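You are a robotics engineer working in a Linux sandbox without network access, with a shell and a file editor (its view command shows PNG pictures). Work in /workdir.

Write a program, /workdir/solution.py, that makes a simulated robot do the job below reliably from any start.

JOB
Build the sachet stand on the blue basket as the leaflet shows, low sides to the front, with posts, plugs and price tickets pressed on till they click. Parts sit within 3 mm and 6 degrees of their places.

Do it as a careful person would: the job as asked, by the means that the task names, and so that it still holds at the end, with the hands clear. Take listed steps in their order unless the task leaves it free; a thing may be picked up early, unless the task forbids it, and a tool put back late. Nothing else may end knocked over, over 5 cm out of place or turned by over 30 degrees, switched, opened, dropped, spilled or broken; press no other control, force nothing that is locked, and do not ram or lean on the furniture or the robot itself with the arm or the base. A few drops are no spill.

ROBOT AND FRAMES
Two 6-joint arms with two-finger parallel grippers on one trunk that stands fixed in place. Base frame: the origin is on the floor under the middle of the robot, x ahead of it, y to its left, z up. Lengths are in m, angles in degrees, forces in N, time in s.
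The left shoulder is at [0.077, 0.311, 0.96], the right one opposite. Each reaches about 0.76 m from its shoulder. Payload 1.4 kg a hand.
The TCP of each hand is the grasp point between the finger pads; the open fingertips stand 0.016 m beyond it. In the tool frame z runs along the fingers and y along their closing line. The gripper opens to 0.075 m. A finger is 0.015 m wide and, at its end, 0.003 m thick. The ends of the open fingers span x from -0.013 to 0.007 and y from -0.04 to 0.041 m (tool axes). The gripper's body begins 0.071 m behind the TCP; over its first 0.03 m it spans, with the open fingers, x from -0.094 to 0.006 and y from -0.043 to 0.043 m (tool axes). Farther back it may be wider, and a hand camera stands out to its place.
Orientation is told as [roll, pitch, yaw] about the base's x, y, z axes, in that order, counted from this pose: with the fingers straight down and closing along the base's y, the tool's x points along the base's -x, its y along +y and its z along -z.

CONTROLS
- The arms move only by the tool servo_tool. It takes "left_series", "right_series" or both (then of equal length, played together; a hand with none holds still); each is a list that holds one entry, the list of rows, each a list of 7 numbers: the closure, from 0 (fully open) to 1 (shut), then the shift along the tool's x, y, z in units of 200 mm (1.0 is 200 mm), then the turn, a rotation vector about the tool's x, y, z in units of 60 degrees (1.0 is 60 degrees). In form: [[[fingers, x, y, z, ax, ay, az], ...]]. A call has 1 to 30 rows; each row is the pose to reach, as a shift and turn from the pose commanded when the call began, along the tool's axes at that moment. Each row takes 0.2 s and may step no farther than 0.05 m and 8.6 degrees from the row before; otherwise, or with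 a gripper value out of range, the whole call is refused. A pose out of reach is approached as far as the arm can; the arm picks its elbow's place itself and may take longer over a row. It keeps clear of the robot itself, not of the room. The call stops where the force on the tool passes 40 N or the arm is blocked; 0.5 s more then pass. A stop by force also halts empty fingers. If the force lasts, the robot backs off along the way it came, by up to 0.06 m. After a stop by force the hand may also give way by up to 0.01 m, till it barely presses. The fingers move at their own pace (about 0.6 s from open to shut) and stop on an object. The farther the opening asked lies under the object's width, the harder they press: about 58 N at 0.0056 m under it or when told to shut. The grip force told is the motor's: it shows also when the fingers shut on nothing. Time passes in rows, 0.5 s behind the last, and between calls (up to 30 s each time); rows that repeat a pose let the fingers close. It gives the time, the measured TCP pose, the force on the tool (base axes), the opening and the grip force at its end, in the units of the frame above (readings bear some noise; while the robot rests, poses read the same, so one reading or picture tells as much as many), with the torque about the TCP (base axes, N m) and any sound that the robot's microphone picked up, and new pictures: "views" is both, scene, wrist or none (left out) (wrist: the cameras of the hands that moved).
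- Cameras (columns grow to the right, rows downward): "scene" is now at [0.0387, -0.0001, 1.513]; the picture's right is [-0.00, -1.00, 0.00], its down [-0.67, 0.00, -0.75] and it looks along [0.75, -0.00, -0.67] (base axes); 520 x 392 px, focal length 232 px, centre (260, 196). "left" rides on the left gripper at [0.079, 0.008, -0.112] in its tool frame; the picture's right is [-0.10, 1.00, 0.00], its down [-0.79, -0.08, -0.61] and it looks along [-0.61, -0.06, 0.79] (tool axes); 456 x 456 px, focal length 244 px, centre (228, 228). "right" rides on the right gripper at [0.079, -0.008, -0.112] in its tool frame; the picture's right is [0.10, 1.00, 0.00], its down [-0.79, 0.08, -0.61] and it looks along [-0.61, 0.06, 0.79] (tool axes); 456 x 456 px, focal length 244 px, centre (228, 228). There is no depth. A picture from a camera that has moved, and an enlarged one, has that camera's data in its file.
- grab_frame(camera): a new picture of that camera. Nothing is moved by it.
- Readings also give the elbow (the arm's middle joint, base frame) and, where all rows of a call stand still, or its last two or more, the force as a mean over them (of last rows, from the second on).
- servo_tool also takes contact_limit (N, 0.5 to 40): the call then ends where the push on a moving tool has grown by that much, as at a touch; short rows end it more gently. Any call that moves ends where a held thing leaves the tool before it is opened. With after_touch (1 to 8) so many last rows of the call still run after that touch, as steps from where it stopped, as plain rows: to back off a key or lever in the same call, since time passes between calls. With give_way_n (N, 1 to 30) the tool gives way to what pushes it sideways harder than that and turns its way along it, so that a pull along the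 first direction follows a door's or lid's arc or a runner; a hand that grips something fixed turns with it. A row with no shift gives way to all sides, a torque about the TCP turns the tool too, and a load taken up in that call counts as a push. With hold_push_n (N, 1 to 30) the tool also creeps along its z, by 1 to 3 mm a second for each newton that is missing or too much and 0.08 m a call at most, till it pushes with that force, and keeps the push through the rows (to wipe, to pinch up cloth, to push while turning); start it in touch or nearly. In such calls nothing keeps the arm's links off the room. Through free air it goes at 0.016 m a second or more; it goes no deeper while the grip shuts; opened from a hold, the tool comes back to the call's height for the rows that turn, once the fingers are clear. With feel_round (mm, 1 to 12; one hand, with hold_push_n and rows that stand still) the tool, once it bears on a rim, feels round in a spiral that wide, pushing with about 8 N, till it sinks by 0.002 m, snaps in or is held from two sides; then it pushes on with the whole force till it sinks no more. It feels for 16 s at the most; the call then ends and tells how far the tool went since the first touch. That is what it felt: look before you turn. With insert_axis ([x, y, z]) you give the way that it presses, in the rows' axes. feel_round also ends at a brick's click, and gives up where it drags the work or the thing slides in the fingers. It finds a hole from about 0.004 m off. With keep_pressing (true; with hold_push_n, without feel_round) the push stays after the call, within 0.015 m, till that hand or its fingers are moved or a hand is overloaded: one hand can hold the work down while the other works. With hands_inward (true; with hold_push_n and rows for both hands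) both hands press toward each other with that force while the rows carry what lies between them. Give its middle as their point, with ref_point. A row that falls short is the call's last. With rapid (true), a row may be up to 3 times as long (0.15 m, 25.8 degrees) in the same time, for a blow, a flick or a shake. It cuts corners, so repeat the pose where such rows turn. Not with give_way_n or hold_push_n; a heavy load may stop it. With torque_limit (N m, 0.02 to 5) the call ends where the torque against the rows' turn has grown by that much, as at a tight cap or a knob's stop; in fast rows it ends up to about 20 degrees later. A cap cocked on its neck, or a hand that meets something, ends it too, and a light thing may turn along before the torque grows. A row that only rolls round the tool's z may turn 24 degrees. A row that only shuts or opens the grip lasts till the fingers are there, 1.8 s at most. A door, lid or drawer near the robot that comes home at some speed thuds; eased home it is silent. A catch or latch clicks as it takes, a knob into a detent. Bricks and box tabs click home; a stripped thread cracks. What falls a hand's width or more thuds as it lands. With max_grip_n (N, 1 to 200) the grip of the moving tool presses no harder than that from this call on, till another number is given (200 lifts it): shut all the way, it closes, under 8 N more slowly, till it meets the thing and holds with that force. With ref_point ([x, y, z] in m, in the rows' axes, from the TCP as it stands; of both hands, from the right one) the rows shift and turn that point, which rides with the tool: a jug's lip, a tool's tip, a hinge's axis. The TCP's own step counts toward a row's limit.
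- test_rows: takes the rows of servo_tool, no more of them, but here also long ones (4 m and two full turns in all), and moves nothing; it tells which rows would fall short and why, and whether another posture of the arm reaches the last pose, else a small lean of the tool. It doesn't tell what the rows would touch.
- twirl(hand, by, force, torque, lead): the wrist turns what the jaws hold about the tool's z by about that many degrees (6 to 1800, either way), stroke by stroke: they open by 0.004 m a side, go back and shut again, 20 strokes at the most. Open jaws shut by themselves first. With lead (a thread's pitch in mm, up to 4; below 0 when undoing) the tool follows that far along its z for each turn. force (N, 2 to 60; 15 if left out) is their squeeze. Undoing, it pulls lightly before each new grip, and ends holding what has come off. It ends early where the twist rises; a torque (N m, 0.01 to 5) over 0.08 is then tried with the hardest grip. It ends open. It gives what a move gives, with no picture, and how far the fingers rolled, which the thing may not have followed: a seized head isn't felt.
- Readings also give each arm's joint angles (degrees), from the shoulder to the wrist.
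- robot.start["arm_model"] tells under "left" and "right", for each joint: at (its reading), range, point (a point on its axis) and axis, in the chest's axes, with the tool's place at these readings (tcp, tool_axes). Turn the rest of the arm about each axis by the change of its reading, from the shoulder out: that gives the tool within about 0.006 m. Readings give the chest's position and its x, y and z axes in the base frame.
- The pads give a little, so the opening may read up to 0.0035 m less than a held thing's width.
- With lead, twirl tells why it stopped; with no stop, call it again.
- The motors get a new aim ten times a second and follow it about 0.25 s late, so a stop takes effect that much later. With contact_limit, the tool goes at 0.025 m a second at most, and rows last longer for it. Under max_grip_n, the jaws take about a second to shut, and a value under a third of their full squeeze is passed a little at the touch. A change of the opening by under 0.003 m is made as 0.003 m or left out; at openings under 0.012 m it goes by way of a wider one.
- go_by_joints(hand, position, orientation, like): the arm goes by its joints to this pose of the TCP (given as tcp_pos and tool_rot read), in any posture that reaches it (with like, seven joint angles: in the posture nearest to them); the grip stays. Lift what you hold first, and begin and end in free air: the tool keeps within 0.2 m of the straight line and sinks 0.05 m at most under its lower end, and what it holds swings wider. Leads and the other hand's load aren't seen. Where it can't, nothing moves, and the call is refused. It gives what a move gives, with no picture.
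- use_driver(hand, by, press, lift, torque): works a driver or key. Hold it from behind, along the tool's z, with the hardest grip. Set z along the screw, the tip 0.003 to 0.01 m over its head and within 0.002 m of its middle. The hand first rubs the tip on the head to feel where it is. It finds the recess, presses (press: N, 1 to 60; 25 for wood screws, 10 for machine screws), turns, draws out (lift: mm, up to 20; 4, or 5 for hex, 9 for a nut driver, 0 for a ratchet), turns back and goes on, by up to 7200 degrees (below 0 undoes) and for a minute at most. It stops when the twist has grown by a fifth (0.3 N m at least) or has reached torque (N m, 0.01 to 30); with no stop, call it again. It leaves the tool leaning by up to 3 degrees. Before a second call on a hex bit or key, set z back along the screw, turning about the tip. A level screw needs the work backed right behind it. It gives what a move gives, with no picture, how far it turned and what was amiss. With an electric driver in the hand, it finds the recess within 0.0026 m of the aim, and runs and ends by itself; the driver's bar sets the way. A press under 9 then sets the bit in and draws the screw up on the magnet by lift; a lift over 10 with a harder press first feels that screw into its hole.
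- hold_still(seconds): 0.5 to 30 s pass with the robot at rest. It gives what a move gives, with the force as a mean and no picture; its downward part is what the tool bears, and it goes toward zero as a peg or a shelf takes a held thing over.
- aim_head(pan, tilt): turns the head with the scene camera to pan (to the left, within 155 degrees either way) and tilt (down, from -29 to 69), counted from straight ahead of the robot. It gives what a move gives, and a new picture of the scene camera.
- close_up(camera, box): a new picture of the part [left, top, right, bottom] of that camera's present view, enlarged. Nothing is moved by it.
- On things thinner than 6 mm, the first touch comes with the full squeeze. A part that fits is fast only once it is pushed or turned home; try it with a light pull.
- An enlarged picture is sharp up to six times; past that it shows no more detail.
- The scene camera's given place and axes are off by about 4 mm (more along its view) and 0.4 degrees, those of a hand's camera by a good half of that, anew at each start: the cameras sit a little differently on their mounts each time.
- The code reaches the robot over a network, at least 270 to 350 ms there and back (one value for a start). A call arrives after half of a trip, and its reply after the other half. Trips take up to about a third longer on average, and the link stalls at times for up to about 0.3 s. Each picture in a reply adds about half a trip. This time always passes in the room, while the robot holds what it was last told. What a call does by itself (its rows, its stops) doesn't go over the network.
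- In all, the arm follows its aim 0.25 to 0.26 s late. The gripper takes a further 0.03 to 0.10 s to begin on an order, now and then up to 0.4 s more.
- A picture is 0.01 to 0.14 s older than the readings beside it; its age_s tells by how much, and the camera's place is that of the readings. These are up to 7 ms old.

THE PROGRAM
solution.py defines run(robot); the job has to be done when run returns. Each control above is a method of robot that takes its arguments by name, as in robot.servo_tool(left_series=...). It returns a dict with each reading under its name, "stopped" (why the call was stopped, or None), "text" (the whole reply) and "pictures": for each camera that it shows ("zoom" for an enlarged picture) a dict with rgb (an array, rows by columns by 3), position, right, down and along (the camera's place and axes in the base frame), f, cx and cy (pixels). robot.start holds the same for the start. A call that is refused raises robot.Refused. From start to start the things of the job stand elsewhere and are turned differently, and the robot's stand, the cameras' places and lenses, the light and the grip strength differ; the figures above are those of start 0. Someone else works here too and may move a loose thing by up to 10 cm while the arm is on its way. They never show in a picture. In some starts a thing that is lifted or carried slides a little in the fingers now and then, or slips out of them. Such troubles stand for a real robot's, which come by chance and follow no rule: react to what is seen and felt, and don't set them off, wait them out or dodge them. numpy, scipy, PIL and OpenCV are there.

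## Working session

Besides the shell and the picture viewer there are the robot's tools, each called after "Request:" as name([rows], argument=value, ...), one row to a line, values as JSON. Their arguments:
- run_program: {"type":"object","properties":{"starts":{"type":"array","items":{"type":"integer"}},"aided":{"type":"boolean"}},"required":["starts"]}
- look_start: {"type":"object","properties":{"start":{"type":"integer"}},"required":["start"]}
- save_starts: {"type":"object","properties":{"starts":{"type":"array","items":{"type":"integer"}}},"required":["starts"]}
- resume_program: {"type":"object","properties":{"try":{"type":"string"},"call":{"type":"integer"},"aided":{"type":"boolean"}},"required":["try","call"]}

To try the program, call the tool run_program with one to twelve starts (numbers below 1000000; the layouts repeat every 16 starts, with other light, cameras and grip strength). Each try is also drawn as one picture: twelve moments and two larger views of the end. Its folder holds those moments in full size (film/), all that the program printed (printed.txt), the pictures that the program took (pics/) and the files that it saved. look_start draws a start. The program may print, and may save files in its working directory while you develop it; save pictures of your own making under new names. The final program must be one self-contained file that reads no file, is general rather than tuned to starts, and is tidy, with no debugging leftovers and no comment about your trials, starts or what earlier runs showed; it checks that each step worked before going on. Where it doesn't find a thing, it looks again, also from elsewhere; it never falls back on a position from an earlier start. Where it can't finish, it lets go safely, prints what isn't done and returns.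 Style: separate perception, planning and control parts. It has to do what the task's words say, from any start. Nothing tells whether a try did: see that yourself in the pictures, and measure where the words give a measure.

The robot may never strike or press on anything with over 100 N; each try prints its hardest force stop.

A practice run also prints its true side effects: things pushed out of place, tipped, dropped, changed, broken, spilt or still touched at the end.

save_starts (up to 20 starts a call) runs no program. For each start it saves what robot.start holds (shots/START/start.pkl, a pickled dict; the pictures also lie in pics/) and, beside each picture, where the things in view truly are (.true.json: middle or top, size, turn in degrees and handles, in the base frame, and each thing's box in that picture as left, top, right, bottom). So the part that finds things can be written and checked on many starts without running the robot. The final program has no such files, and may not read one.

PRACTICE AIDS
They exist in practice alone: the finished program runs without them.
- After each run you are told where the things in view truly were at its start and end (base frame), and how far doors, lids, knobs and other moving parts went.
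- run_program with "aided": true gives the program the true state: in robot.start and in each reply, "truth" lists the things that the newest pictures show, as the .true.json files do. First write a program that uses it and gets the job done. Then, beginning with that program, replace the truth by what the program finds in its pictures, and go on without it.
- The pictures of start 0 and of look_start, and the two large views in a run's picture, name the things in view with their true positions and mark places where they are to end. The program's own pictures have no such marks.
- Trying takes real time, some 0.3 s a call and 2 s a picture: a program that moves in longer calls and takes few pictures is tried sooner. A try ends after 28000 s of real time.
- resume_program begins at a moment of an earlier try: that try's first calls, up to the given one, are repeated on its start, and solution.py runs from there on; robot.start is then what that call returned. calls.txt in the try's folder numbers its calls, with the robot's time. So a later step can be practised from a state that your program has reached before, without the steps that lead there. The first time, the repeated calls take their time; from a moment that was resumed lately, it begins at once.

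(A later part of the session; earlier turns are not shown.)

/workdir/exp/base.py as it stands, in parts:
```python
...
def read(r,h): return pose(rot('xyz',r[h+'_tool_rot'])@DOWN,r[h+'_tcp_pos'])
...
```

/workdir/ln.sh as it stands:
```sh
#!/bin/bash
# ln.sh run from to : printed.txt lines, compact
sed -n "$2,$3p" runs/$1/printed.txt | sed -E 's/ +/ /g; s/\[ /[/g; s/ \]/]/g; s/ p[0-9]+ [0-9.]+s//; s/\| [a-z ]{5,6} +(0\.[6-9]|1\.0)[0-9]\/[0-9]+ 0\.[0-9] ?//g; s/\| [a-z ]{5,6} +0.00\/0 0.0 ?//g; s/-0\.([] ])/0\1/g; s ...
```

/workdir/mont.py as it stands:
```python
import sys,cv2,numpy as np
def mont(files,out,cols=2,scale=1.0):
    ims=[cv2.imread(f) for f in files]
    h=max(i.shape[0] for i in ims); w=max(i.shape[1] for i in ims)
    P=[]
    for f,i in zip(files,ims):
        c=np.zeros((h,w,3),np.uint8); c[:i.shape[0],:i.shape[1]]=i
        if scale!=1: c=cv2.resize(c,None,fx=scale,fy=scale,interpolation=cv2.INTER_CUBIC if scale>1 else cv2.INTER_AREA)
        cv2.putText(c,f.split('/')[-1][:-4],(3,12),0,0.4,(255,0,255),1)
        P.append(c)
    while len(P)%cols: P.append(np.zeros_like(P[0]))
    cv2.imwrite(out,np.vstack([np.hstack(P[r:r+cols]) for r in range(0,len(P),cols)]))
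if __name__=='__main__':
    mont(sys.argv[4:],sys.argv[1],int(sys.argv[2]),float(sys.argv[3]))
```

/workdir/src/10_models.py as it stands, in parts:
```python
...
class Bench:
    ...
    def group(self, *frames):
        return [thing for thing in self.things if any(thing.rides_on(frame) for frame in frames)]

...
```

View /workdir/runs/034_start82/film.png

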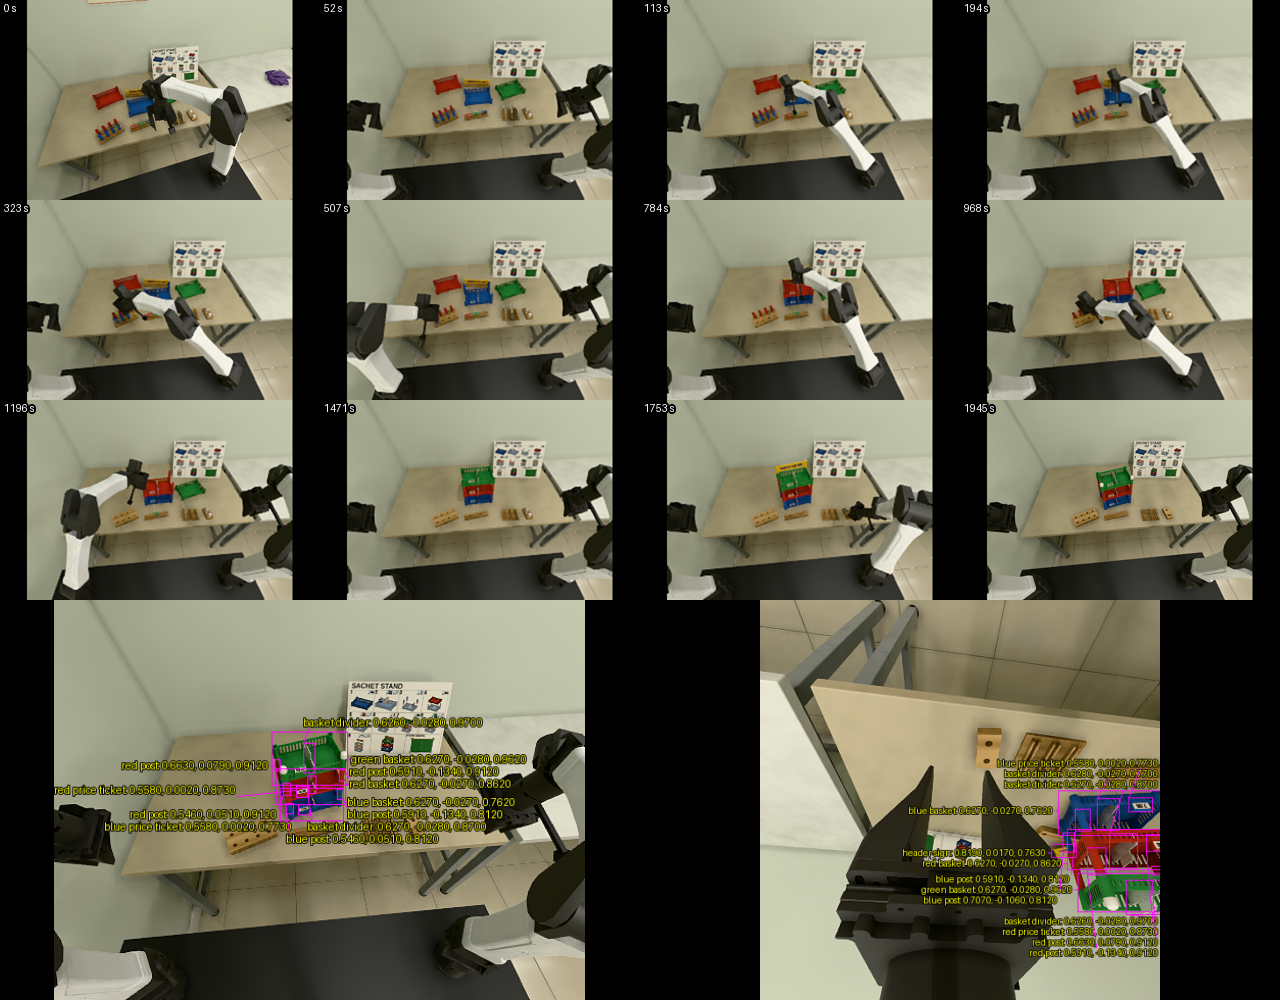

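```bash
cd /workdir && ./ln.sh 034_start82 441 560
```

```text
=== step 16 yellow header call 633 time 1470.7 cpu 83
 hold left blue pillar tilt 68 hd 0 [-9 0 4] w 18 q [-29 49 105 -40 -11 -3]
 fit129 c637 0.84/381 | left [-0.1 0.5 0.2][-0.1 0 0.1] | blue b 0.81/308 1.1 | ticket 1.00/26 1.1
 settle 3 [0.4 -0.1 0] [0.1 0.3 0.1]
 fit130 c642 0.79/328 | left [-0.5 -0.3 0.1][0 -0.1 0] | post r 0.54/13 0.0 
 settle 1 [0 -0.9 0] [0.1 -0.3 -0.3]
 width 0.0169
 fit131 c652 0.91/900 | left [0.5 0.2 0.4][0.1 0.2 -0.1] | blue b 0.90/676 4.9 | header 0.93/30 1.4 
 hold right yellow header tilt 72 hd 50 [-6 -103 61] w 16 q [6 77 47 -14 -33 -13]
 fit132 c658 0.98/160 | right [0.2 -0.7 1.2][0.4 0.1 0.4] 
 settle 3 [-0.6 1.3 -1.6] [-0.3 -0.1 0]
 fit133 c663 0.88/195 | right [-0.4 0.1 -0.4][0 0 0.1] | header 0.84/125 1.4
 settle 1 [0.7 0 0.6] [0.4 -0.3 -0.3]
 width 0.0147
 fit134 c670 0.86/647 | right [0.9 -0.2 0.5][0.1 0.1 -0.1] | grip [-0.9 0.6 2.1][0.5 0 -0.3] 0.75/107 | header 0.34/83 0.2
 fit135 c670 0.85/649 | right [1 -0.3 0.4][0.1 0.2 -0.1] | grip [-1.1 0.4 2.5][0.4 0.2 -0.1] 0.73/110 | header 0.33/83 0.1
 fit136 c670 0.84/650 | right [0.9 -0.3 0.5][0.1 0.2 -0.1] | grip [-1.1 0.3 2.4][0.1 0.3 -0.2] 0.71/111 | header 0.30/83 0.0
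 fit137 c672 0.79/172 | right [0.3 -0.5 0.6][0.1 -0.1 0.1] | grip [-0.3 0.1 0.8][0 0.1 -0.1] 0.72/85 
 fit138 c672 0.91/166 | right [0.3 -0.5 0.5][0.1 -0.1 0.1] | grip [-0.8 0.5 2.6][5 0.5 2.3] 0.94/80 
 fit139 c672 0.91/164 | right [0.3 -0.5 0.5][0.1 -0.1 0.1] | grip [-0.9 0.5 2.8][5 0.5 2.3] 0.94/78 
 seen c672 [11.5 0.2 41] [0.7 -0.2 -6.1] F 
 fit140 c675 0.94/466 | right [-0.7 0.9 -1.5][-0.3 -0.1 0] | grip [0.3 -0.1 -2][0.2 0.2 -0.1] 0.96/156 | header 0.79/14 1.1
 seen c675 [-4.4 -0.8 26] [-0.4 0 0.8] F 
 settle 4 [0.6 0 0] [0.1 0 0.3]
 settle c679 [0.8 0.2 16.8] [0.2 -0.1 -0.2] F [5.8 -0.5 1.2]
 shift c680 [-0.3 0.2 11.2] [0.2 -0.1 -0.1] F [7.3 0.4 1.1]
 shift c681 [-0.5 0.6 7.1] [-0.2 -0.2 0.1] F [6.6 0.7 1.2]
 shift c682 [0.3 1.4 1.4] [-0.7 -0.3 0.1] F [1.7 0.2 0.0]
 fingers c684 [0.6 1.1 1.6] [-0.7 -0.3 0.1] F [1.9 0.4 1.7]
 shift c685 [0 0 0] [0 0 0] F [-7.5 -1.0 -3.3]
 fit141 c687 0.91/485 | right [-0.4 -0.1 0.1][0 -0.1 -0.2] 
 seen c687 [0.3 -0.2 0.7] [-0.3 -0.1 0] F 
 fit142 c692 0.99/362 | blue b 0.99/362 1.7
 fit143 c692 1.00/14 | header 1.00/14 4.3
 fit144 c693 1.00/96 | post r 1.00/96 1.8
 fit145 c693 1.00/80 | ticket 1.00/80 2.0
 fit148 c694 0.98/1098 | scene camera [0 0.3 0.4][0 0 0] 
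 survey: missing []
 hold right blue pillar tilt 68 hd 0 [-9 0 4] w 18 q [32 42 119 -46 30 13]
 fingers c695 [0 0 0] [0 0 0] F [3.6 -0.6 1.2]
 fit149 c699 0.75/354 | right [-0.3 -0.4 0.9][0.2 -0.3 -0.3] 
 seen c699 [0 0 0] [0 0 0] F 
 settle 1 [-0.9 0 0.9] [0.2 -0.4 0]
 settle c700 [0 0 0] [0 0 0] F [-2.8 -1.8 1.3]
 fit150 c702 0.74/289 | right [0 0.9 0.2][-0.2 -0.1 0.1] 
 seen c702 [0 0 0] [0 0 0] F 
 settle 1 [0.4 0.6 1] [0 -0.4 0.1]
 settle c703 [0 0 0] [0 0 0] F [-3.1 -0.6 2.7]
 width 0.0167
 fingers c704 [0 0 0] [0 0 0] F [-3.7 -0.4 2.2]
 fingers c708 [0 0 0] [0 0 0] F [0.3 -1.0 -0.6]
 fit151 c711 0.87/858 | right [0.5 -0.5 -0.5][0.1 0.3 0.1] | blue b 0.86/711 17.0 | divide 0.62/16 1.4
 seen c711 [0 0 0] [0 0 0] F 
=== step 17 white plug call 711 time 1727.8 cpu 137
 hold right white plug tilt 52 hd 0 [-8 0 31] w 22 q [-29 29 131 -10 -45 -54]
 fit152 c715 0.87/389 | right [-0.5 0.2 -0.6][0 0 -0.2] | post r 0.50/20 0.1 | divide 0.87/60 1.4 
 settle 1 [-1.4 1.1 -0.5] [-0.2 -0.3 0]
 fit153 c718 0.84/291 | right [0.2 -0.7 -0.7][0.2 0 0] | header 0.30/10 0.1 
 settle 1 [-0.6 -0.1 -1.2] [-0.2 0.1 0.5]
 width 0.0204
 fit154 c726 0.89/994 | right [-0.3 0.6 0.9][-0.1 0 0] | grip [-0.2 0.2 0.2][0.1 0.8 -0.4] 0.70/123 | post r 0.50/20 0.1 | plug r 0.97/302 1.6
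 fit155 c726 0.90/997 | right [-0.3 0.7 0.9][0 0 0] | grip [1.4 0.1 -1.8][-0.3 -6.1 -0.4] 0.72/123 | post r 0.50/20 0.1 | plug r 0.97/304 1.6
 fit156 c726 0.89/998 | right [-0.2 0.7 0.9][0 0 0] | grip [1.4 0.1 -1.9][-0.3 -5.9 -0.5] 0.72/124 | post r 0.50/20 0.1 | plug r 0.97/304 1.6
 fit157 c730 0.89/199 | right [1.3 0.5 0.3][-0.2 0.3 -0.2] | grip [0.1 0 0][0 0.1 0] 0.79/28 
 seen c730 [2.8 -2.8 42.1] [-0.4 0 -0.1] F 
 fit158 c734 0.90/556 | right [0.2 -0.6 0.5][0 0 0] | grip [-0.1 0 0][0 0.1 0] 0.67/101 
 fit159 c734 0.90/556 | right [0 -0.6 0.4][-0.1 0.1 0.1] | grip [-0.1 0 0][0 0.1 0] 0.67/101 
 fit160 c734 0.90/556 | right [0 -0.6 0.4][-0.1 0.1 0.1] | grip [-0.1 0 0][0 0.1 0] 0.67/101 
 fit161 c734 0.91/561 | right [0.2 -0.6 0.5][0 0 0] | grip [1.8 -0.1 -2.7][0.2 -6.2 0.3] 0.72/105 
 fit162 c734 0.91/561 | right [0.2 -0.6 0.5][0 0 0] | grip [1.7 -0.1 -2.5][0.2 -6.3 0.2] 0.72/106 
 seen c734 [-1.2 -1.6 21.5] [0 0.2 0] F 
 settle 3 [0.6 0.8 -0.7] [0.1 0.1 0.1]
 settle c737 [0.7 0.7 15.8] [0.1 0 -0.2] F [-5.4 -3.6 -2.4]
 shift c738 [0 0.4 8.5] [0.2 0 -0.2] F [5.9 4.0 2.3]
 shift c739 [0.3 0.1 4.7] [-0.1 -0.1 -0.3] F [5.8 3.4 1.7]
 shift c740 [0.8 0.4 1.4] [-0.3 -0.2 -0.3] F [6.1 3.8 3.4]
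 fit163 c741 0.90/219 | right [0.1 0 0.3][0 0 0] | grip [0.1 0 0.1][0 0 0] 0.53/15 
 fit164 c741 0.91/221 | right [0.1 0 0.3][0 0 0] | grip [0.2 0 0.1][0.2 -1 -0.1] 0.62/16 
 fit165 c741 0.91/221 | right [0.1 0 0.3][0 0 0] | grip [0.2 0 0.1][0.1 -1.1 -0.2] 0.62/16 
 seen c741 [0.9 0.7 1] [-0.3 -0.1 -0.5] F 
 bear 4 c742 [1.3 0.7 1.1] [-0.8 -0.3 -0.4] F [-0.1 -0.3 3.3]
 bear 7 c743 [1 1 1.1] [-0.8 -0.3 -0.3] F [0.6 0.8 6.7]
 bear 10 c744 [0.1 0.7 0.1] [-0.5 -0.2 -0.3] F [-2.2 -1.8 7.9]
 !! call 745 ['heard: snap']
 bear 13 c745 [0.2 0.9 -0.7] [-0.5 -0.2 -0.2] F [1.2 0.8 13.3]
 bear 0 c746 [0.9 0.3 -0.6] [-0.6 -0.1 -0.4] F [0.1 0.1 -0.4]
 fingers c748 [0.9 0.3 -0.6] [-0.6 -0.1 -0.3] F [-0.2 1.0 -0.5]
 shift c749 [0 0 0] [0 0 0] F [-5.2 -3.8 -2.9]
=== step 18 white plug call 749 time 1825.0 cpu 147
 hold right white plug tilt 44 hd 0 [-7 0 32] w 22 q [-11 28 131 -25 2 1]
 fit166 c753 0.91/150 | right [-0.7 0.6 -0.4][0.1 0 0.2] 
 settle 1 [-1.5 0.6 -1.5] [-0.1 0.5 -0.3]
 fit167 c756 0.95/182 | right [-0.1 0.2 -0.5][-0.1 0 -0.1] 
 settle 6 [1.3 -0.3 1] [-0.1 -0.1 0.2]
 width 0.021
 fit168 c769 0.91/427 | right [0 0.1 0.1][0.1 0 0] | grip [0.4 0.1 -1.2][0.2 0.6 -0.2] 0.78/112 
 fit169 c769 0.83/427 | right [0 0.1 0.1][0.1 0 0] | grip [-1.8 -0.6 7.1][-0.8 4.7 2.8] 0.46/112 
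 fit170 c769 0.87/425 | right [0 0.1 0.1][0.1 0 0] | grip [-1.7 -0.2 3.4][-0.3 1.9 1.2] 0.60/110 
 fit171 c772 0.90/224 | right [0.1 -1 0.4][0.1 0.1 0.2] | grip [0.1 0 0][0 0.1 0] 0.70/27 | blue b 0.92/183 1.0 | header 1.00/14 1.0
 fit172 c772 0.90/224 | right [0.1 -1 0.4][0.1 0.1 0.2] | grip [0.4 0.1 -0.5][-0.2 0.2 -0.2] 0.70/27 | blue b 0.92/183 1.0 | header 1.00/14 1.0
 fit173 c772 0.89/225 | right [0.1 -1 0.4][0.1 0.1 0.2] | grip [0.4 0.1 -0.5][-0.1 0.3 -0.3] 0.68/28 | blue b 0.92/183 1.0 | header 1.00/14 1.0
 seen c772 [0.6 -3.3 39.3] [0.4 -0.1 -0.3] F 
 fit174 c776 0.87/695 | right [-0.5 -0.6 1.2][0 -0.1 -0.1] | grip [0 0 -0.1][-0.1 0 0] 0.72/139 | blue b 0.91/540 1.6 | header 0.94/16 1.5
 fit175 c776 0.88/696 | right [-0.5 -0.5 1.2][0 -0.1 -0.1] | grip [0.1 0 -0.1][-0.1 0 0.1] 0.73/140 | blue b 0.91/540 1.6 | header 1.00/16 1.5
 fit176 c776 0.88/694 | right [-0.6 -0.6 1.3][0 -0.1 -0.1] | grip [0.1 0 -0.2][-0.1 0 0.2] 0.72/138 | blue b 0.92/540 1.6 | header 1.00/16 1.6
 seen c776 [-2 -0.2 21.8] [0.4 -0.1 0] F 
 settle 2 [-0.1 -0.6 -0.7] [0 0 0.1]
 settle c778 [-0.2 -0.5 15.8] [0 -0.1 -0.1] F [6.0 1.7 1.7]
 shift c779 [-0.6 -0.6 9.9] [-0.1 -0.1 -0.1] F [5.6 1.8 2.1]
 shift c780 [-0.7 -1 6.5] [-0.1 0 -0.2] F [6.2 2.4 1.7]
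 !! call 781 ['heard: thud']
 shift c781 [2.4 -1 9.5] [-1.6 0 -0.2] F [6.2 2.0 2.6]
 shift c782 [1.5 -1.4 1.9] [-1.9 0 -0.3] F [6.0 1.9 1.5]
 fit177 c783 0.69/242 | right [0.4 0.4 0.2][-0.1 0 0.2] | grip [-0.2 0 -0.1][0 -0.1 0] 0.72/18 
 fit178 c783 0.70/242 | right [0.8 0.6 0][0 0 0.4] | grip [-0.2 0 -0.1][0 -0.1 0] 0.72/18 
 fit179 c783 0.71/245 | right [0.8 0.6 0][0 0 0.4] | grip [-0.2 0 -0.1][0 -0.1 0] 0.72/18 
 seen c783 [0.5 -0.7 1.6] [-1.9 -0.2 -0.9] F 
 bear 4 c784 [0.8 -0.3 1.2] [-2.2 -0.3 -0.9] F [0.4 -0.5 4.8]
```

```bash
cd /workdir && cat > exp/calls.py <<'EOF'
import pickle,sys,numpy as np
np.set_printoptions(suppress=True,precision=4,linewidth=200)
st,log=pickle.load(open('/workdir/runs/%s/log.pkl'%sys.argv[1],'rb'))
side=sys.argv[4]
for c in range(int(sys.argv[2]),int(sys.argv[3])+1):
    n,kw,r=log[c-1]
    if 'time' not in r: print(c,n); continue
    print(c,n,'t',r['time'],r[side+'_joint angles'],r[side+'_tcp_pos'],r[side+'_tool_rot'],r[side+'_force'],r['stopped'],{k:v for k,v in kw.items() if 'series' not in k})
    if len(sys.argv)>5 and side+'_series' in kw: print(np.array(kw[side+'_series'][0]))
EOF
./py exp/calls.py 034_start82 776 786 right; ./py exp/calls.py 034_start82 780 781 right v; ./py - <<'EOF'
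import pickle
st,log=pickle.load(open('/workdir/runs/034_start82/log.pkl','rb'))
print(log[780][2]['text'])
EOF
cat src/40_control*
```

```text
776 close_up
777 servo_tool t 1889.7 [18.3, 32.6, 0.0, 61.4, 40.2, 92.9, 2.9] [0.5868, -0.1322, 1.026] [0.1, -45.9, 14.2] [4.8, 1.2, 2.4] None {}
778 servo_tool t 1891.6 [18.0, 32.4, 0.0, 62.3, 39.5, 93.1, 2.8] [0.5875, -0.1359, 1.0237] [-0.1, -45.9, 13.9] [6.0, 1.7, 1.7] None {}
779 servo_tool t 1894.0 [18.0, 32.0, 0.0, 64.4, 37.7, 93.1, 2.8] [0.5869, -0.1357, 1.0178] [-0.1, -46.0, 13.9] [5.6, 1.8, 2.1] None {}
780 servo_tool t 1896.0 [18.0, 31.8, 0.0, 65.3, 36.9, 93.2, 2.8] [0.5868, -0.1359, 1.0144] [-0.2, -46.0, 13.9] [6.2, 2.4, 1.7] None {}
781 servo_tool t 1898.0 [18.0, 31.0, 0.0, 66.9, 34.8, 93.3, 2.8] [0.5888, -0.1355, 1.0169] [-0.2, -47.4, 13.9] [6.2, 2.0, 2.6] None {}
782 servo_tool t 1900.4 [18.0, 30.3, 0.0, 69.8, 32.3, 93.3, 2.8] [0.5879, -0.1359, 1.0096] [-0.2, -47.7, 13.8] [6.0, 1.9, 1.5] None {}
783 grab_frame
784 servo_tool t 1904.3 [18.1, 30.3, 0.0, 70.4, 31.8, 93.2, 2.9] [0.5872, -0.1355, 1.0071] [-0.1, -47.6, 13.8] [0.4, -0.5, 4.8] None {}
785 servo_tool t 1906.3 [18.0, 30.2, 0.0, 70.7, 31.6, 93.2, 2.9] [0.5871, -0.1357, 1.006] [-0.1, -47.6, 13.8] [3.4, 1.6, 9.2] None {}
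786 servo_tool t 1908.3 [18.1, 30.3, 0.0, 70.7, 31.9, 93.2, 2.9] [0.5859, -0.1355, 1.0044] [-0.1, -47.2, 13.9] [1.1, 0.1, 9.5] None {}
780 servo_tool t 1896.0 [18.0, 31.8, 0.0, 65.3, 36.9, 93.2, 2.8] [0.5868, -0.1359, 1.0144] [-0.2, -46.0, 13.9] [6.2, 2.4, 1.7] None {}
[[ 1.     -0.0007  0.0009 -0.0048 -0.0004 -0.0013 -0.0001]
 [ 1.      0.004   0.001  -0.0003 -0.0004 -0.0013 -0.0001]
 [ 1.      0.0087  0.0011  0.0041 -0.0004 -0.0013 -0.0001]
 [ 1.      0.0117  0.0012  0.0069 -0.0004 -0.0013 -0.0001]
 [ 1.      0.0129  0.0012  0.008  -0.0004 -0.0013 -0.0001]
 [ 1.      0.0129  0.0012  0.008  -0.0004 -0.0013 -0.0001]]
781 servo_tool t 1898.0 [18.0, 31.0, 0.0, 66.9, 34.8, 93.3, 2.8] [0.5888, -0.1355, 1.0169] [-0.2, -47.4, 13.9] [6.2, 2.0, 2.6] None {}
[[ 1.      0.0054  0.0017  0.005  -0.0004 -0.0001 -0.0002]
 [ 1.      0.0117  0.0019  0.0108 -0.0004 -0.0001 -0.0002]
 [ 1.      0.0177  0.002   0.0164 -0.0004 -0.0001 -0.0002]
 [ 1.      0.0206  0.002   0.0191 -0.0004 -0.0001 -0.0002]
 [ 1.      0.0217  0.002   0.0201 -0.0004 -0.0001 -0.0002]
 [ 1.      0.0217  0.002   0.0201 -0.0004 -0.0001 -0.0002]]
time: 1898.0
left_tcp_pos: [0.2952, 0.4433, 0.9982]
left_tool_rot: [0.5, -13.4, -1.5]
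left_force: [0.3, 0.4, -2.4]
left_wrist_torque: [0.01, -0.04, 0.08]
left_grip_width: 0.0321
left_grasp_force: 0.0
left_joint angles: [-30.6, -1.8, 0.0, 101.3, 68.9, 83.3, -31.4]
left_elbow: [0.07, 0.306, 1.2239]
right_tcp_pos: [0.5888, -0.1355, 1.0169]
right_tool_rot: [-0.2, -47.4, 13.9]
right_force: [6.2, 2.0, 2.6]
right_wrist_torque: [0.0, 0.01, -0.04]
right_grip_width: 0.0209
right_grasp_force: 57.0
right_joint angles: [18.0, 31.0, 0.0, 66.9, 34.8, 93.3, 2.8]
right_elbow: [0.2079, -0.252, 1.1862]
right joints allow a turn about the tool's z of: [110.0, -120.0]
chest position: [-0.0002, 0.0, 0.96]
chest axes: [[1.0, 0.0, 0.0], [0.0, 1.0, 0.0], [0.0, 0.0, 1.0]]
head pan, tilt: [-5.1, 52.1]
heard: thud
# ======================================================================================
# Control
# ======================================================================================

class Stopped(Trouble):
    """A move ended early."""


class Arm:
    """Moves one soft arm. All aims are joint angles; the commands lead them by the joints' play."""

    STIFFNESS = np.array([76.0, 76.0, 76.0, 9.5, 9.5, 9.5])
    PLAY = np.array([0.31, 1.02, 0.44, 0.44, 0.51, 0.44]) * DEG
    DROOP = np.array([0.0, -0.2, 0.0, -0.05, 0.0, 0.0]) * DEG
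    NUDGE = np.array([0.06, 0.12, 0.15, 0.2, 0.25, 0.25]) * DEG
    BACKLASH = np.array([0.1, 0, 0, 0, 0, 0]) * DEG
    FLEX = 0.055
    WIDEST = 75 * MM
    NO_LOAD = (0.0, np.zeros(3))

    def __init__(self, robot, hand):
        self.robot, self.hand, self.side = robot, hand, hand.side
        self.partner = None
        self.command, self.adrift = forward(self.side, hand.q), True
        self.motors, self.lag = hand.q, np.zeros(6)
        self.load = self.NO_LOAD
        self.closure = 0.0
        self.clicked = False

    @property
    def aim(self):
        return inverse(self.side, self.command)

    def send(self, commands, **options):
        """Plays joint commands, one a row. A stop leaves the commands of both arms adrift."""
        self.anchor()
        for first in range(0, len(commands), 30):
            batch = np.clip([bent(q) for q in commands[first:first + 30]], *JOINT_RANGE.T)
            steps = [to_vector(inv(self.command) @ forward(self.side, q)) for q in batch]
            rows = [[self.closure, *(step / np.repeat([0.2, 60 * DEG], 3)).tolist()] for step in steps]
            try:
                reply = self.robot.servo_tool(**{self.side + "_series": [rows]}, **options)
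            except self.robot.Refused as refusal:
                raise Stopped(f"a move was refused: {refusal}") from refusal
            if reply["stopped"]:
                self.adrift = self.partner.adrift = True
                self._take_in(reply, [inverse(self.side, read_pose(reply, self.side))])
                raise Stopped(reply["stopped"])
            self._take_in(reply, batch)

    def anchor(self):
        """Sets the command anew where it is no longer known exactly."""
        if self.adrift:
            T = forward(self.side, self.hand.q)
            angles = Rotation.from_matrix(T[:3, :3] @ FINGERS_DOWN).as_euler("xyz", degrees=True).tolist()
            with contextlib.suppress(self.robot.Refused):
                reply = self.robot.go_by_joints(hand=self.side, position=T[:3, 3].tolist(), orientation=angles)
                self._take_in(reply, [self.hand.q])
                self.adrift = bool(reply["stopped"])

    def _take_in(self, reply, commands):
        """Reads a reply. The links lag behind the motors by their flex and their backlash."""
        motors = inverse(self.side, read_pose(reply, self.side))
        went = motors - self.motors
        for q in commands:
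            went = np.where(np.abs(commands[-1] - q) > DEG, commands[-1] - q, went)
        self.lag = np.clip(self.lag + 0.7 * went, -self.BACKLASH, self.BACKLASH)
        self.motors, self.command = motors, forward(self.side, commands[-1])
        self.hand.moved(motors - self.lag - self.FLEX * (commands[-1] - motors), reply[self.side + "_grip_width"])
        self.clicked |= "snap" in str(reply.get("heard"))

    def glide(self, commands, pace, **options):
        """Leads the command through joint positions at `pace` degrees a row, easing into the last."""
        route = np.array([self.aim, *commands])
        way = np.r_[0, np.cumsum(np.abs(np.diff(route, axis=0)) @ LEVERS + 1e-9)] / DEG
        strides = [0.0]
        while sum(strides) < way[-1]:
            strides.append(min(pace, 0.12 + 1.7 * strides[-1]))
        at = np.cumsum(strides[::-1]) / sum(strides) * way[-1]
        self.send(np.column_stack([np.interp(at, way, joint) for joint in route.T]), **options)

    def follow(self, route, pace=3.5, play=PLAY):
        """Moves through joint positions, taking up each joint's play as it turns round."""
        if min(map(joint_room, route)) < -5:
            raise Trouble(f"the {self.side} arm cannot take the posture that is needed")
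        commands, q = [], self.hand.q
        lead = np.clip(self.aim - q - self.sag(q), -2.5 * self.PLAY, 2.5 * self.PLAY)
        for goal in route:
            way = np.sign(goal - q)
            lead = lead + way * np.maximum(play - way * lead, 0) * ramp(np.abs(goal - q), 0, self.NUDGE)
            commands += [q + lead + self.sag(q), goal + lead + self.sag(goal)]
            q = goal
        self.glide(commands, pace)

    def line(self, T, pace=1.0, play=PLAY):
        """Moves the hand straight to a true pose."""
        start = self.hand.world
        count = 1 + int(np.linalg.norm(T[:3, 3] - start[:3, 3]) / (15 * MM))
        self.follow([self.hand.joints_for(between(start, T, k / count)) for k in range(1, count + 1)], pace, play)

    def shift(self, mm, pace=1.0):
        self.line(shift_mm(*mm) @ self.hand.world, pace)

    def settle(self, T, within, points=((0, 0, 0),)):
        """Creeps to a true pose till `points` (in the hand's axes) are `within` mm of their places."""
        play = 0.85 * self.PLAY
        for attempt in range(9):
            miss = (apply(T, points) - apply(self.hand.world, points)) / MM
            twist = to_vector(inv(T) @ self.hand.world)[3:]
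            worst = max(np.hypot(*miss.T[:2]).max() / within, abs(miss[:, 2].mean()) / 1.4, np.abs(twist).max() / DEG)
            if worst < 1 + 0.12 * attempt:
                return
            self.adrift |= attempt == 5 and worst > 4
            goal = T @ from_vector(np.r_[0, 0, 0, np.clip(twist, -0.15 * DEG, 0.15 * DEG)])
            goal[:3, 3] += (apply(T, points) - apply(goal, points)).mean(0)
            before, wanted = self.hand.q, self.hand.joints_for(goal)
            self.line(goal, 0.7, play)
            overshoot = np.sign(wanted - before) * (self.hand.q - wanted)
            play = np.maximum(play - np.maximum(overshoot, 0), 0.3 * self.PLAY)

    def sag(self, q):
        """The lead that bears the arm and its load."""
        return self.DROOP + self.yielding(q, self.load[0] * UP, self.load[1])

    def yielding(self, q, force, point):
        """How far the joints give under a force at a point given in the hand's axes."""
        push = self.hand.pose_at(q)[:3, :3].T @ force
        return jacobian(self.side, q).T @ np.r_[push, np.cross(point, push)] / self.STIFFNESS

    def bear(self, T, force, point):
        """Pushes with a force through a point, on something that keeps the hand at the true pose T."""
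        q = self.hand.joints_for(T)
        way = np.sign(np.round((self.hand.joints_for(pose(None, 3 * MM * unit(force)) @ T) - q) / self.NUDGE))
        self.glide([q + self.sag(q) + self.PLAY * way + self.yielding(q, force, point)], 1.5)

    def press(self, point, hardest=23, leeway=8):
        """Presses straight down through a point of the hand, harder and harder till it clicks, gives way
        or slides more than `leeway` mm aside."""
        T = self.hand.world.copy()
        with contextlib.suppress(Stopped):
            for force in (4, 7, 10, *range(13, hardest + 1, 2)):
                *aside, sunk = (apply(T, point) - apply(self.hand.world, point)) / MM
                if self.clicked or sunk > 5 + 0.25 * force or np.hypot(*aside) > leeway + 0.08 * force:
                    break
                self.bear(T, -force * UP, point)
            self.bear(T, -0.1 * UP, point)

    def relax(self):
        """Takes all push off the hand where it stands."""
        self.glide([self.hand.q + self.sag(self.hand.q)], 3.0)

    def fingers(self, width, **options):
        self.closure = float(np.clip(1 - width / self.WIDEST, 0, 1))
        self.send([self.aim] * 2, **options)
```

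```bash
cd /workdir && cat > exp/t96.py <<'EOF'
import glob,re
n=0
for f in sorted(glob.glob('/workdir/runs/0[1-9]*/printed.txt')):
    run=f.split('/')[-2]
    if int(run[:3])<19: continue
    prev=None; step=''
    for l in open(f):
        if l.startswith('=== step'): step=' '.join(l.split()[2:5]); prev=None
        if 'thud' in l and int(run[:3]) in (19,23,24,34): print(run,step,l.strip())
        m=re.match(r'\s+(settle|shift) c(\d+) \[(.*?)\]',l)
        if m:
            v=[float(x) for x in m.group(3).split()]
            if m.group(1)=='shift' and prev and int(m.group(2))==prev[0]+1 and any(v) and any(prev[1]):
                n+=1
                if v[2]>prev[1][2]+0.8: print('   JUMP',run,step,m.group(2),prev[1],v)
            prev=(int(m.group(2)),v)
print(n)
EOF
./py exp/t96.py; ls runs/034_start82/pics | tail -30 | tr '\n' ' '; grep -n "c776\|c783" runs/034_start82/printed.txt | cut -c1-40
```

```text
   JUMP 019_start17 16 yellow header 725 [2.2, -3.4, 13.8] [4.3, -4.9, 14.9]
   JUMP 019_start17 16 yellow header 734 [-0.9, -1.7, 13.4] [1.1, -2.6, 14.3]
   JUMP 019_start20 17 white plug 921 [-0.6, -1.8, 20.9] [-0.4, -0.7, 27.7]
   JUMP 019_start20 17 white plug 935 [-0.1, 0.7, 14.7] [-1.6, 1.8, 19.1]
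   JUMP 019_start20 17 white plug 937 [-0.8, 2.5, 14.2] [-0.3, 3.7, 16.0]
   JUMP 019_start24 16 yellow header 759 [3.3, -1.9, 9.7] [4.4, -3.1, 10.6]
   JUMP 019_start26 16 yellow header 814 [1.2, -1.0, 11.1] [2.0, -2.2, 12.3]
   JUMP 019_start26 16 yellow header 823 [-1.0, -1.9, 12.8] [-0.3, -3.3, 14.5]
   JUMP 019_start26 16 yellow header 833 [2.6, -1.8, 15.0] [4.3, -4.3, 16.6]
   JUMP 019_start28 15 white divider 702 [-0.2, -0.7, 25.3] [1.6, 0.8, 26.3]
   JUMP 019_start28 15 white divider 703 [1.6, 0.8, 26.3] [4.4, 3.0, 27.5]
   JUMP 021_start0 1 white divider 419 [0.3, 0.9, 31.2] [3.8, 3.6, 36.4]
   JUMP 021_start11 3 blue post 550 [22.5, 8.0, 7.4] [25.2, 8.8, 9.1]
   JUMP 021_start9 1 white divider 194 [1.3, 0.3, 16.4] [4.1, -1.8, 17.8]
   JUMP 021_start9 1 white divider 195 [4.1, -1.8, 17.8] [5.6, -3.1, 19.0]
   JUMP 021_start9 1 white divider 196 [5.6, -3.1, 19.0] [8.8, -6.9, 21.7]
   JUMP 023_start29 1 white divider 110 [1.8, 0.2, 31.0] [5.7, 2.8, 36.3]
   JUMP 023_start29 1 white divider 111 [5.7, 2.8, 36.3] [9.8, 5.8, 39.4]
   JUMP 023_start29 1 white divider 129 [-6.9, -5.0, 29.7] [-4.5, -4.0, 31.1]
   JUMP 023_start29 1 white divider 130 [-4.5, -4.0, 31.1] [0.3, -1.4, 43.3]
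   JUMP 023_start29 1 white divider 232 [4.5, 0.9, 9.6] [8.4, 3.2, 11.6]
   JUMP 023_start29 1 white divider 253 [1.8, -0.4, 29.9] [5.6, 1.6, 31.2]
   JUMP 023_start29 1 white divider 298 [9.0, 6.3, 15.7] [13.4, 8.7, 17.9]
   JUMP 023_start29 1 white divider 299 [13.4, 8.7, 17.9] [17.6, 11.1, 19.9]
   JUMP 023_start30 18 white plug 815 [1.8, -1.2, 12.4] [4.0, -1.3, 13.5]
   JUMP 023_start34 4 blue post 210 [1.7, 0.7, 11.8] [3.8, -0.1, 12.7]
   JUMP 023_start40 17 white plug 753 [-0.2, 0.6, 10.0] [0.7, 1.2, 11.7]
   JUMP 024_start42 4 blue post 199 [1.8, 0.6, 13.4] [4.9, 2.0, 14.3]
   JUMP 024_start45 9 red post 392 [1.9, 1.4, 11.6] [4.9, 2.4, 12.6]
   JUMP 024_start49 15 white divider 667 [1.7, -0.8, 30.5] [7.3, -0.6, 39.0]
   JUMP 024_start49 15 white divider 668 [7.3, -0.6, 39.0] [9.0, -0.7, 40.9]
   JUMP 024_start64 15 white divider 785 [2.2, 0.2, 26.6] [2.8, 2.1, 27.8]
   JUMP 024_start64 15 white divider 892 [1.0, 0.0, 30.4] [4.3, 1.1, 31.9]
   JUMP 024_start64 15 white divider 893 [4.3, 1.1, 31.9] [5.9, 2.5, 32.8]
   JUMP 024_start64 15 white divider 904 [2.9, 0.7, 31.4] [5.9, 2.1, 32.8]
   JUMP 024_start64 15 white divider 911 [2.6, 0.6, 30.4] [5.1, 2.1, 31.8]
   JUMP 024_start64 15 white divider 921 [1.1, 1.8, 29.9] [4.3, 4.1, 31.7]
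   JUMP 024_start64 15 white divider 922 [4.3, 4.1, 31.7] [5.7, 4.6, 32.7]
   JUMP 024_start64 15 white divider 930 [2.2, -0.6, 30.0] [3.6, 0.6, 31.4]
   JUMP 024_start64 15 white divider 931 [3.6, 0.6, 31.4] [6.0, 1.6, 32.4]
   JUMP 024_start64 15 white divider 940 [-0.3, 0.1, 29.7] [1.4, 1.2, 31.1]
   JUMP 024_start64 15 white divider 941 [1.4, 1.2, 31.1] [3.0, 2.0, 32.0]
   JUMP 024_start64 15 white divider 942 [3.0, 2.0, 32.0] [4.7, 2.6, 32.9]
   JUMP 024_start64 15 white divider 948 [3.2, -0.5, 30.1] [5.0, -1.6, 31.3]
   JUMP 024_start64 15 white divider 949 [5.0, -1.6, 31.3] [6.7, -0.9, 32.5]
   JUMP 024_start64 15 white divider 974 [0.5, -0.3, 27.5] [2.1, 0.3, 28.8]
   JUMP 024_start64 15 white divider 984 [0.0, -0.6, 27.7] [2.9, -1.0, 28.7]
   JUMP 024_start64 15 white divider 985 [2.9, -1.0, 28.7] [4.5, -0.6, 30.1]
   JUMP 024_start64 15 white divider 986 [4.5, -0.6, 30.1] [6.5, 0.3, 31.1]
   JUMP 024_start64 15 white divider 994 [5.2, 0.9, 29.8] [6.4, 1.3, 31.2]
   JUMP 024_start64 15 white divider 1013 [5.8, -0.6, 30.7] [7.7, 0.6, 31.9]
   JUMP 024_start64 15 white divider 1022 [-0.3, 0.2, 31.1] [1.2, 1.9, 32.2]
   JUMP 024_start64 15 white divider 1023 [1.2, 1.9, 32.2] [4.0, 3.6, 33.4]
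   JUMP 024_start64 15 white divider 1038 [5.4, 1.6, 34.1] [7.1, 2.7, 35.1]
   JUMP 024_start64 15 white divider 1039 [7.1, 2.7, 35.1] [9.6, 4.3, 36.4]
   JUMP 024_start64 15 white divider 1040 [9.6, 4.3, 36.4] [11.8, 6.4, 37.7]
   JUMP 024_start64 15 white divider 1061 [2.0, 0.7, 29.8] [4.6, 1.8, 31.1]
   JUMP 024_start64 15 white divider 1062 [4.6, 1.8, 31.1] [6.6, 2.7, 32.3]
   JUMP 024_start64 15 white divider 1070 [0.2, -0.6, 30.6] [3.5, 0.2, 31.7]
   JUMP 024_start64 15 white divider 1072 [4.4, 0.6, 32.0] [6.3, 1.2, 32.9]
   JUMP 024_start64 15 white divider 1079 [2.5, 0.5, 30.4] [7.0, 3.0, 31.6]
   JUMP 024_start64 15 white divider 1080 [7.0, 3.0, 31.6] [9.2, 4.2, 32.7]
   JUMP 024_start64 15 white divider 1088 [0.8, 0.8, 29.7] [2.9, 2.1, 31.3]
   JUMP 024_start64 15 white divider 1100 [2.2, -1.1, 30.8] [4.2, -0.1, 31.9]
   JUMP 024_start64 15 white divider 1101 [4.2, -0.1, 31.9] [6.0, 1.3, 32.9]
   JUMP 024_start64 15 white divider 1110 [-1.2, 0.2, 30.3] [1.9, 2.3, 31.8]
   JUMP 024_start64 15 white divider 1120 [7.0, 2.0, 30.9] [8.8, 3.1, 32.0]
   JUMP 024_start64 15 white divider 1121 [8.8, 3.1, 32.0] [10.8, 4.2, 33.3]
   JUMP 024_start64 15 white divider 1147 [4.1, 1.0, 30.3] [6.3, 2.5, 32.1]
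   JUMP 024_start64 15 white divider 1159 [1.3, 0.6, 28.4] [4.8, 1.4, 30.3]
   JUMP 024_start64 15 white divider 1160 [4.8, 1.4, 30.3] [6.7, 2.6, 31.6]
   JUMP 027_start168 2 blue post 118 [0.3, -1.2, 11.6] [3.3, -0.3, 12.6]
034_start82 18 white plug !! call 781  ['heard: thud']
   JUMP 034_start82 18 white plug 781 [-0.7, -1.0, 6.5] [2.4, -1.0, 9.5]
   JUMP 034_start86 16 yellow header 707 [1.8, -1.3, 13.4] [3.3, -2.4, 14.4]
4259
837_right.json 837_right.png 838_zoom.json 838_zoom.png 839_zoom.json 839_zoom.png 846_right.json 846_right.png 858_scene.json 858_scene.png 859_zoom.json 859_zoom.png 860_zoom.json 860_zoom.png 861_zoom.json 861_zoom.png 862_zoom.json 862_zoom.png 863_zoom.json 863_zoom.png 864_scene.json 864_scene.png 865_zoom.json 865_zoom.png 866_zoom.json 866_zoom.png 867_zoom.json 867_zoom.png 868_zoom.json 868_zoom.png 545:   fit174 c776 p209 0.6s 0.87/695 | 
546:   fit175 c776 p209 0.9s 0.88/696 | 
547:   fit176 c776 p209 0.8s 0.88/694 | 
548:     seen c776 [-2.  -0.2 21.8] [ 0.
556:   fit177 c783 p210 0.3s 0.69/242 | 
557:   fit178 c783 p210 0.5s 0.70/242 | 
558:   fit179 c783 p210 0.4s 0.71/245 | 
559:     seen c783 [ 0.5 -0.7  1.6] [-1.
```

```bash
cd /workdir && P=runs/034_start82/pics; ./py mont.py /tmp/m.png 2 1.3 $P/837_right.png $P/846_right.png $P/838_zoom.png $P/839_zoom.png; ls pics | head -30 | tr '\n' ' '
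```

```text
(no output)
```

View /tmp/m.png

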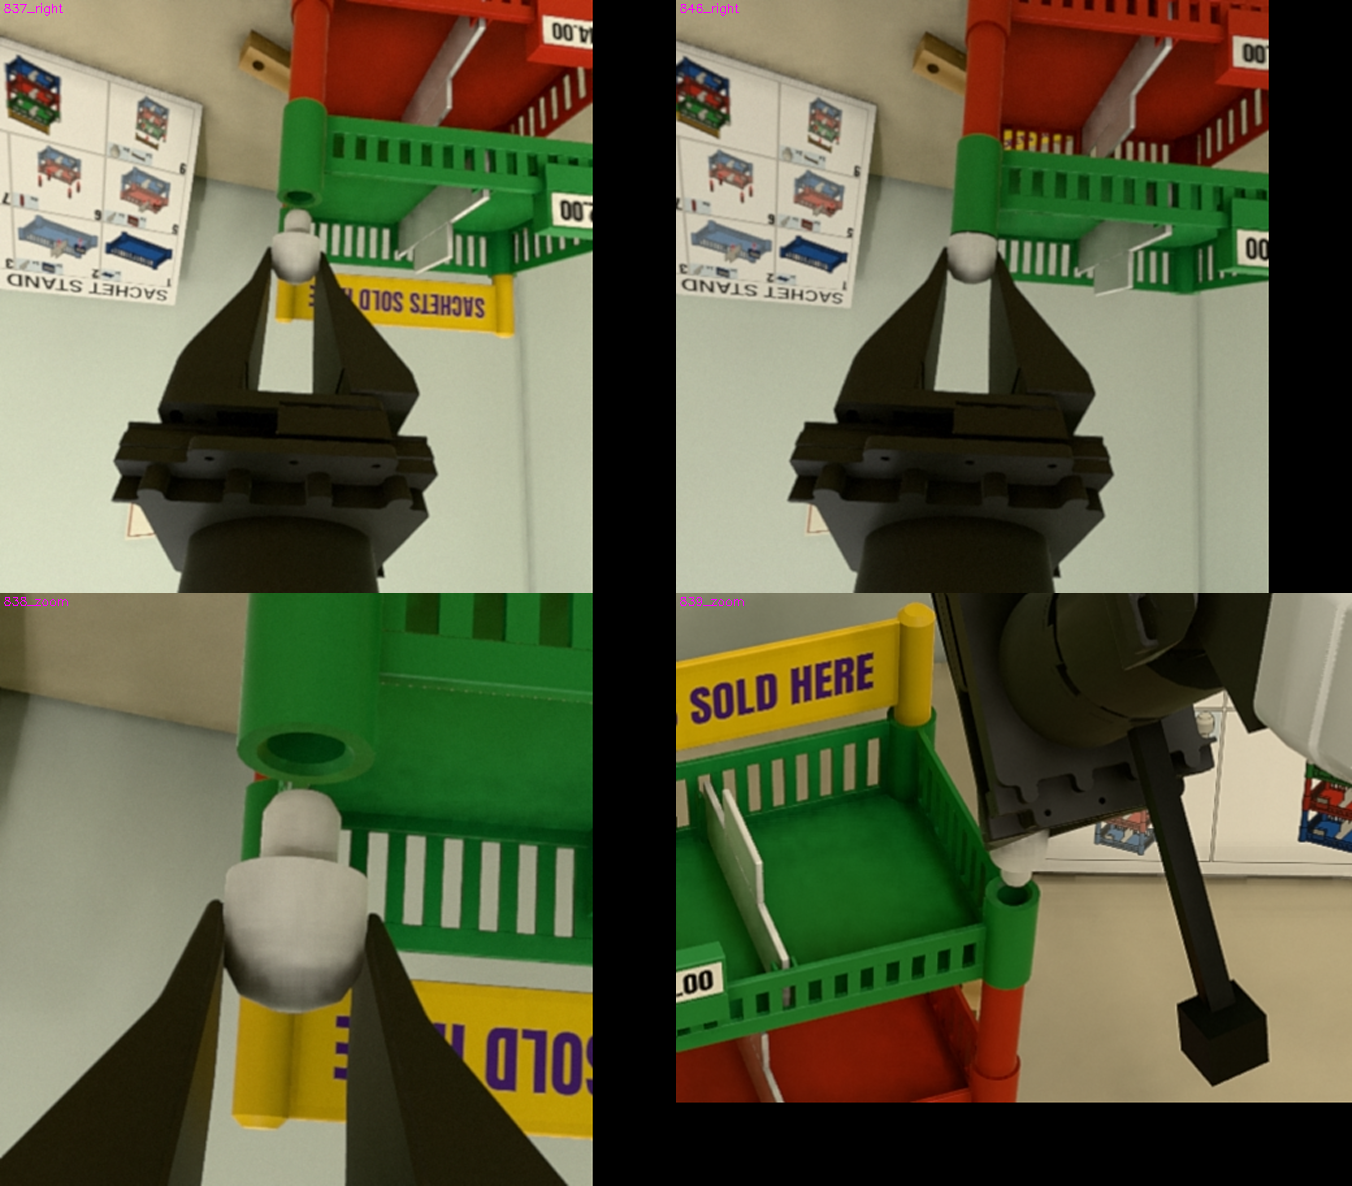

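```bash
cd /workdir; cat > exp/t97.py <<'EOF'
import glob,re,sys
for f in sorted(glob.glob('/workdir/runs/%s*/printed.txt'%sys.argv[1])):
    run=f.split('/')[-2]; L=open(f).read().split('\n'); step=''; armed=False; out=[]
    for i,l in enumerate(L):
        if l.startswith('=== step'): step=l.split()[2:5]; armed=False
        if step and step[2]=='divider':
            if re.match(r'\s+shift c\d+ \[ ?-?0\.\s+-?0\.\s+-?0\.\]',l): armed=True
            elif armed and 'seen' in l:
                armed=False; print(run[9:],step[0],re.sub(r'\s+',' ',l).replace('[ ','['),' '.join(re.findall(r'divide \S+',L[i-1])),L[i-1].split()[0], 'line',i)
EOF
./py exp/t97.py 034
```

```text
77 1  seen c96 [0.1 0.5 0.3] [0. -0.2 -0. ] F   fit032 line 66
77 8  seen c362 [0.1 0.1 0.3] [-0. 0.1 -0.2] F   fit080 line 240
77 15  seen c696 [-0. -0. -0.1] [-0. 0.1 -0. ] F   fit155 line 480
78 1  seen c88 [0.1 -0.1 0.3] [0.1 -0.4 0. ] F   fit032 line 66
78 8  seen c352 [0.1 0.1 0.3] [0.1 -0.1 -0.1] F   fit074 line 237
78 15  seen c624 [0.1 0. 0.4] [0. 0.2 -0. ] F   fit123 line 425
79 1  seen c86 [-0. -0.3 -0.1] [-0. 0. -0.1] F  divide 0.92/13 fit027 line 60
79 8  seen c346 [-0.1 -0.2 -0.3] [-0.2 -0.1 -0. ] F   fit070 line 241
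79 15  seen c610 [0. 0.1 0.1] [0.2 0.1 -0.3] F   fit112 line 418
80 1  seen c96 [0.1 0.1 0.2] [0. 0.2 -0.2] F  divide 1.00/99 fit029 line 62
80 8  seen c365 [0.1 0.1 0.3] [0. 0.1 -0.2] F  divide 1.00/54 fit077 line 241
80 15  seen c641 [-0. -0.2 -0.2] [-0.1 0.2 -0.3] F   fit121 line 423
81 1  seen c99 [-0.2 -0.6 -0.7] [0. 0.3 -0.1] F  divide 0.79/14 fit030 line 65
81 8  seen c504 [0.1 0.4 0.4] [0. 0.1 -0.1] F   fit104 line 317
81 15  seen c762 [-0. -0.4 -0.1] [-0.1 0.1 0.1] F   fit151 line 497
82 1  seen c91 [0. 0.1 0. ] [-0. -0.5 -0.2] F   fit030 line 66
82 8  seen c371 [0.1 0.2 0.5] [-0. -0.1 -0.2] F   fit077 line 253
82 15  seen c633 [0. -0.1 0.1] [-0.1 0. -0. ] F   fit128 line 439
83 1  seen c89 [0.1 0.2 0.2] [0.1 0.1 -0.2] F  divide 1.00/80 fit027 line 61
83 8  seen c348 [0.1 -0.2 0.4] [0.1 0.3 -0.1] F  divide 1.00/42 fit071 line 242
83 15  seen c608 [0.1 -2.4 0.6] [0. 3.1 -1.5] F  divide 1.00/29 fit116 line 422
83 15  seen c645 [0.1 -2.7 0.4] [0.1 2.7 -1.5] F   fit132 line 463
83 15  seen c698 [0.1 -2.9 0.2] [0. 3. -1.4] F   fit148 line 506
83 15  seen c747 [0.1 -2.7 0.3] [0. 2.9 -1.4] F   fit164 line 547
83 15  seen c795 [0.1 -2.2 0.3] [0.1 2.7 -1.5] F   fit180 line 589
84 1  seen c84 [0.1 0.2 0.3] [0.1 -0.4 -0.1] F  divide 0.85/55 fit027 line 59
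84 8  seen c366 [0.1 0.3 0.5] [0. -0.3 -0. ] F  divide 0.83/36 fit076 line 242
84 15  seen c628 [-0. 0.2 -0. ] [-0.1 -0.2 -0.2] F   fit125 line 427
85 1  seen c94 [0. 0.1 0.1] [0. -0.1 -0. ] F   fit030 line 64
85 8  seen c359 [0. -0.1 0. ] [-0.1 -0.1 0. ] F   fit078 line 249
85 15  seen c622 [-0. -0. -0.2] [-0.1 0.2 -0.1] F   fit124 line 431
86 1  seen c96 [0. 0.3 0.1] [0. -0.1 -0.1] F   fit028 line 62
86 8  seen c380 [0. -0.3 0. ] [-0.1 0.2 -0.2] F   fit082 line 261
86 15  seen c662 [0.1 -0.1 0.3] [-0.1 0.2 -0.1] F   fit138 line 459
87 1  seen c93 [0.1 0. 0.3] [0.1 0. -0.3] F  divide 0.98/59 fit029 line 65
87 8  seen c339 [0. -0.3 0.1] [-0.1 0. -0. ] F   fit071 line 238
87 15  seen c603 [0. -2.6 0.1] [-0. 2.9 -1.6] F   fit113 line 413
87 15  seen c640 [0. -2.6 0. ] [-0. 2.7 -1.6] F   fit129 line 453
87 15  seen c691 [-0. -0. -0.1] [-0. 0. -0.2] F   fit144 line 493
88 1  seen c91 [-0. -0.3 -0.1] [-0. -0.1 -0. ] F   fit027 line 59
88 8  seen c353 [0.1 -0.2 0.2] [-0. -0.3 0.1] F   fit069 line 229
88 15  seen c612 [0. -0.3 0.1] [-0.2 -0. -0.1] F   fit111 line 406
```

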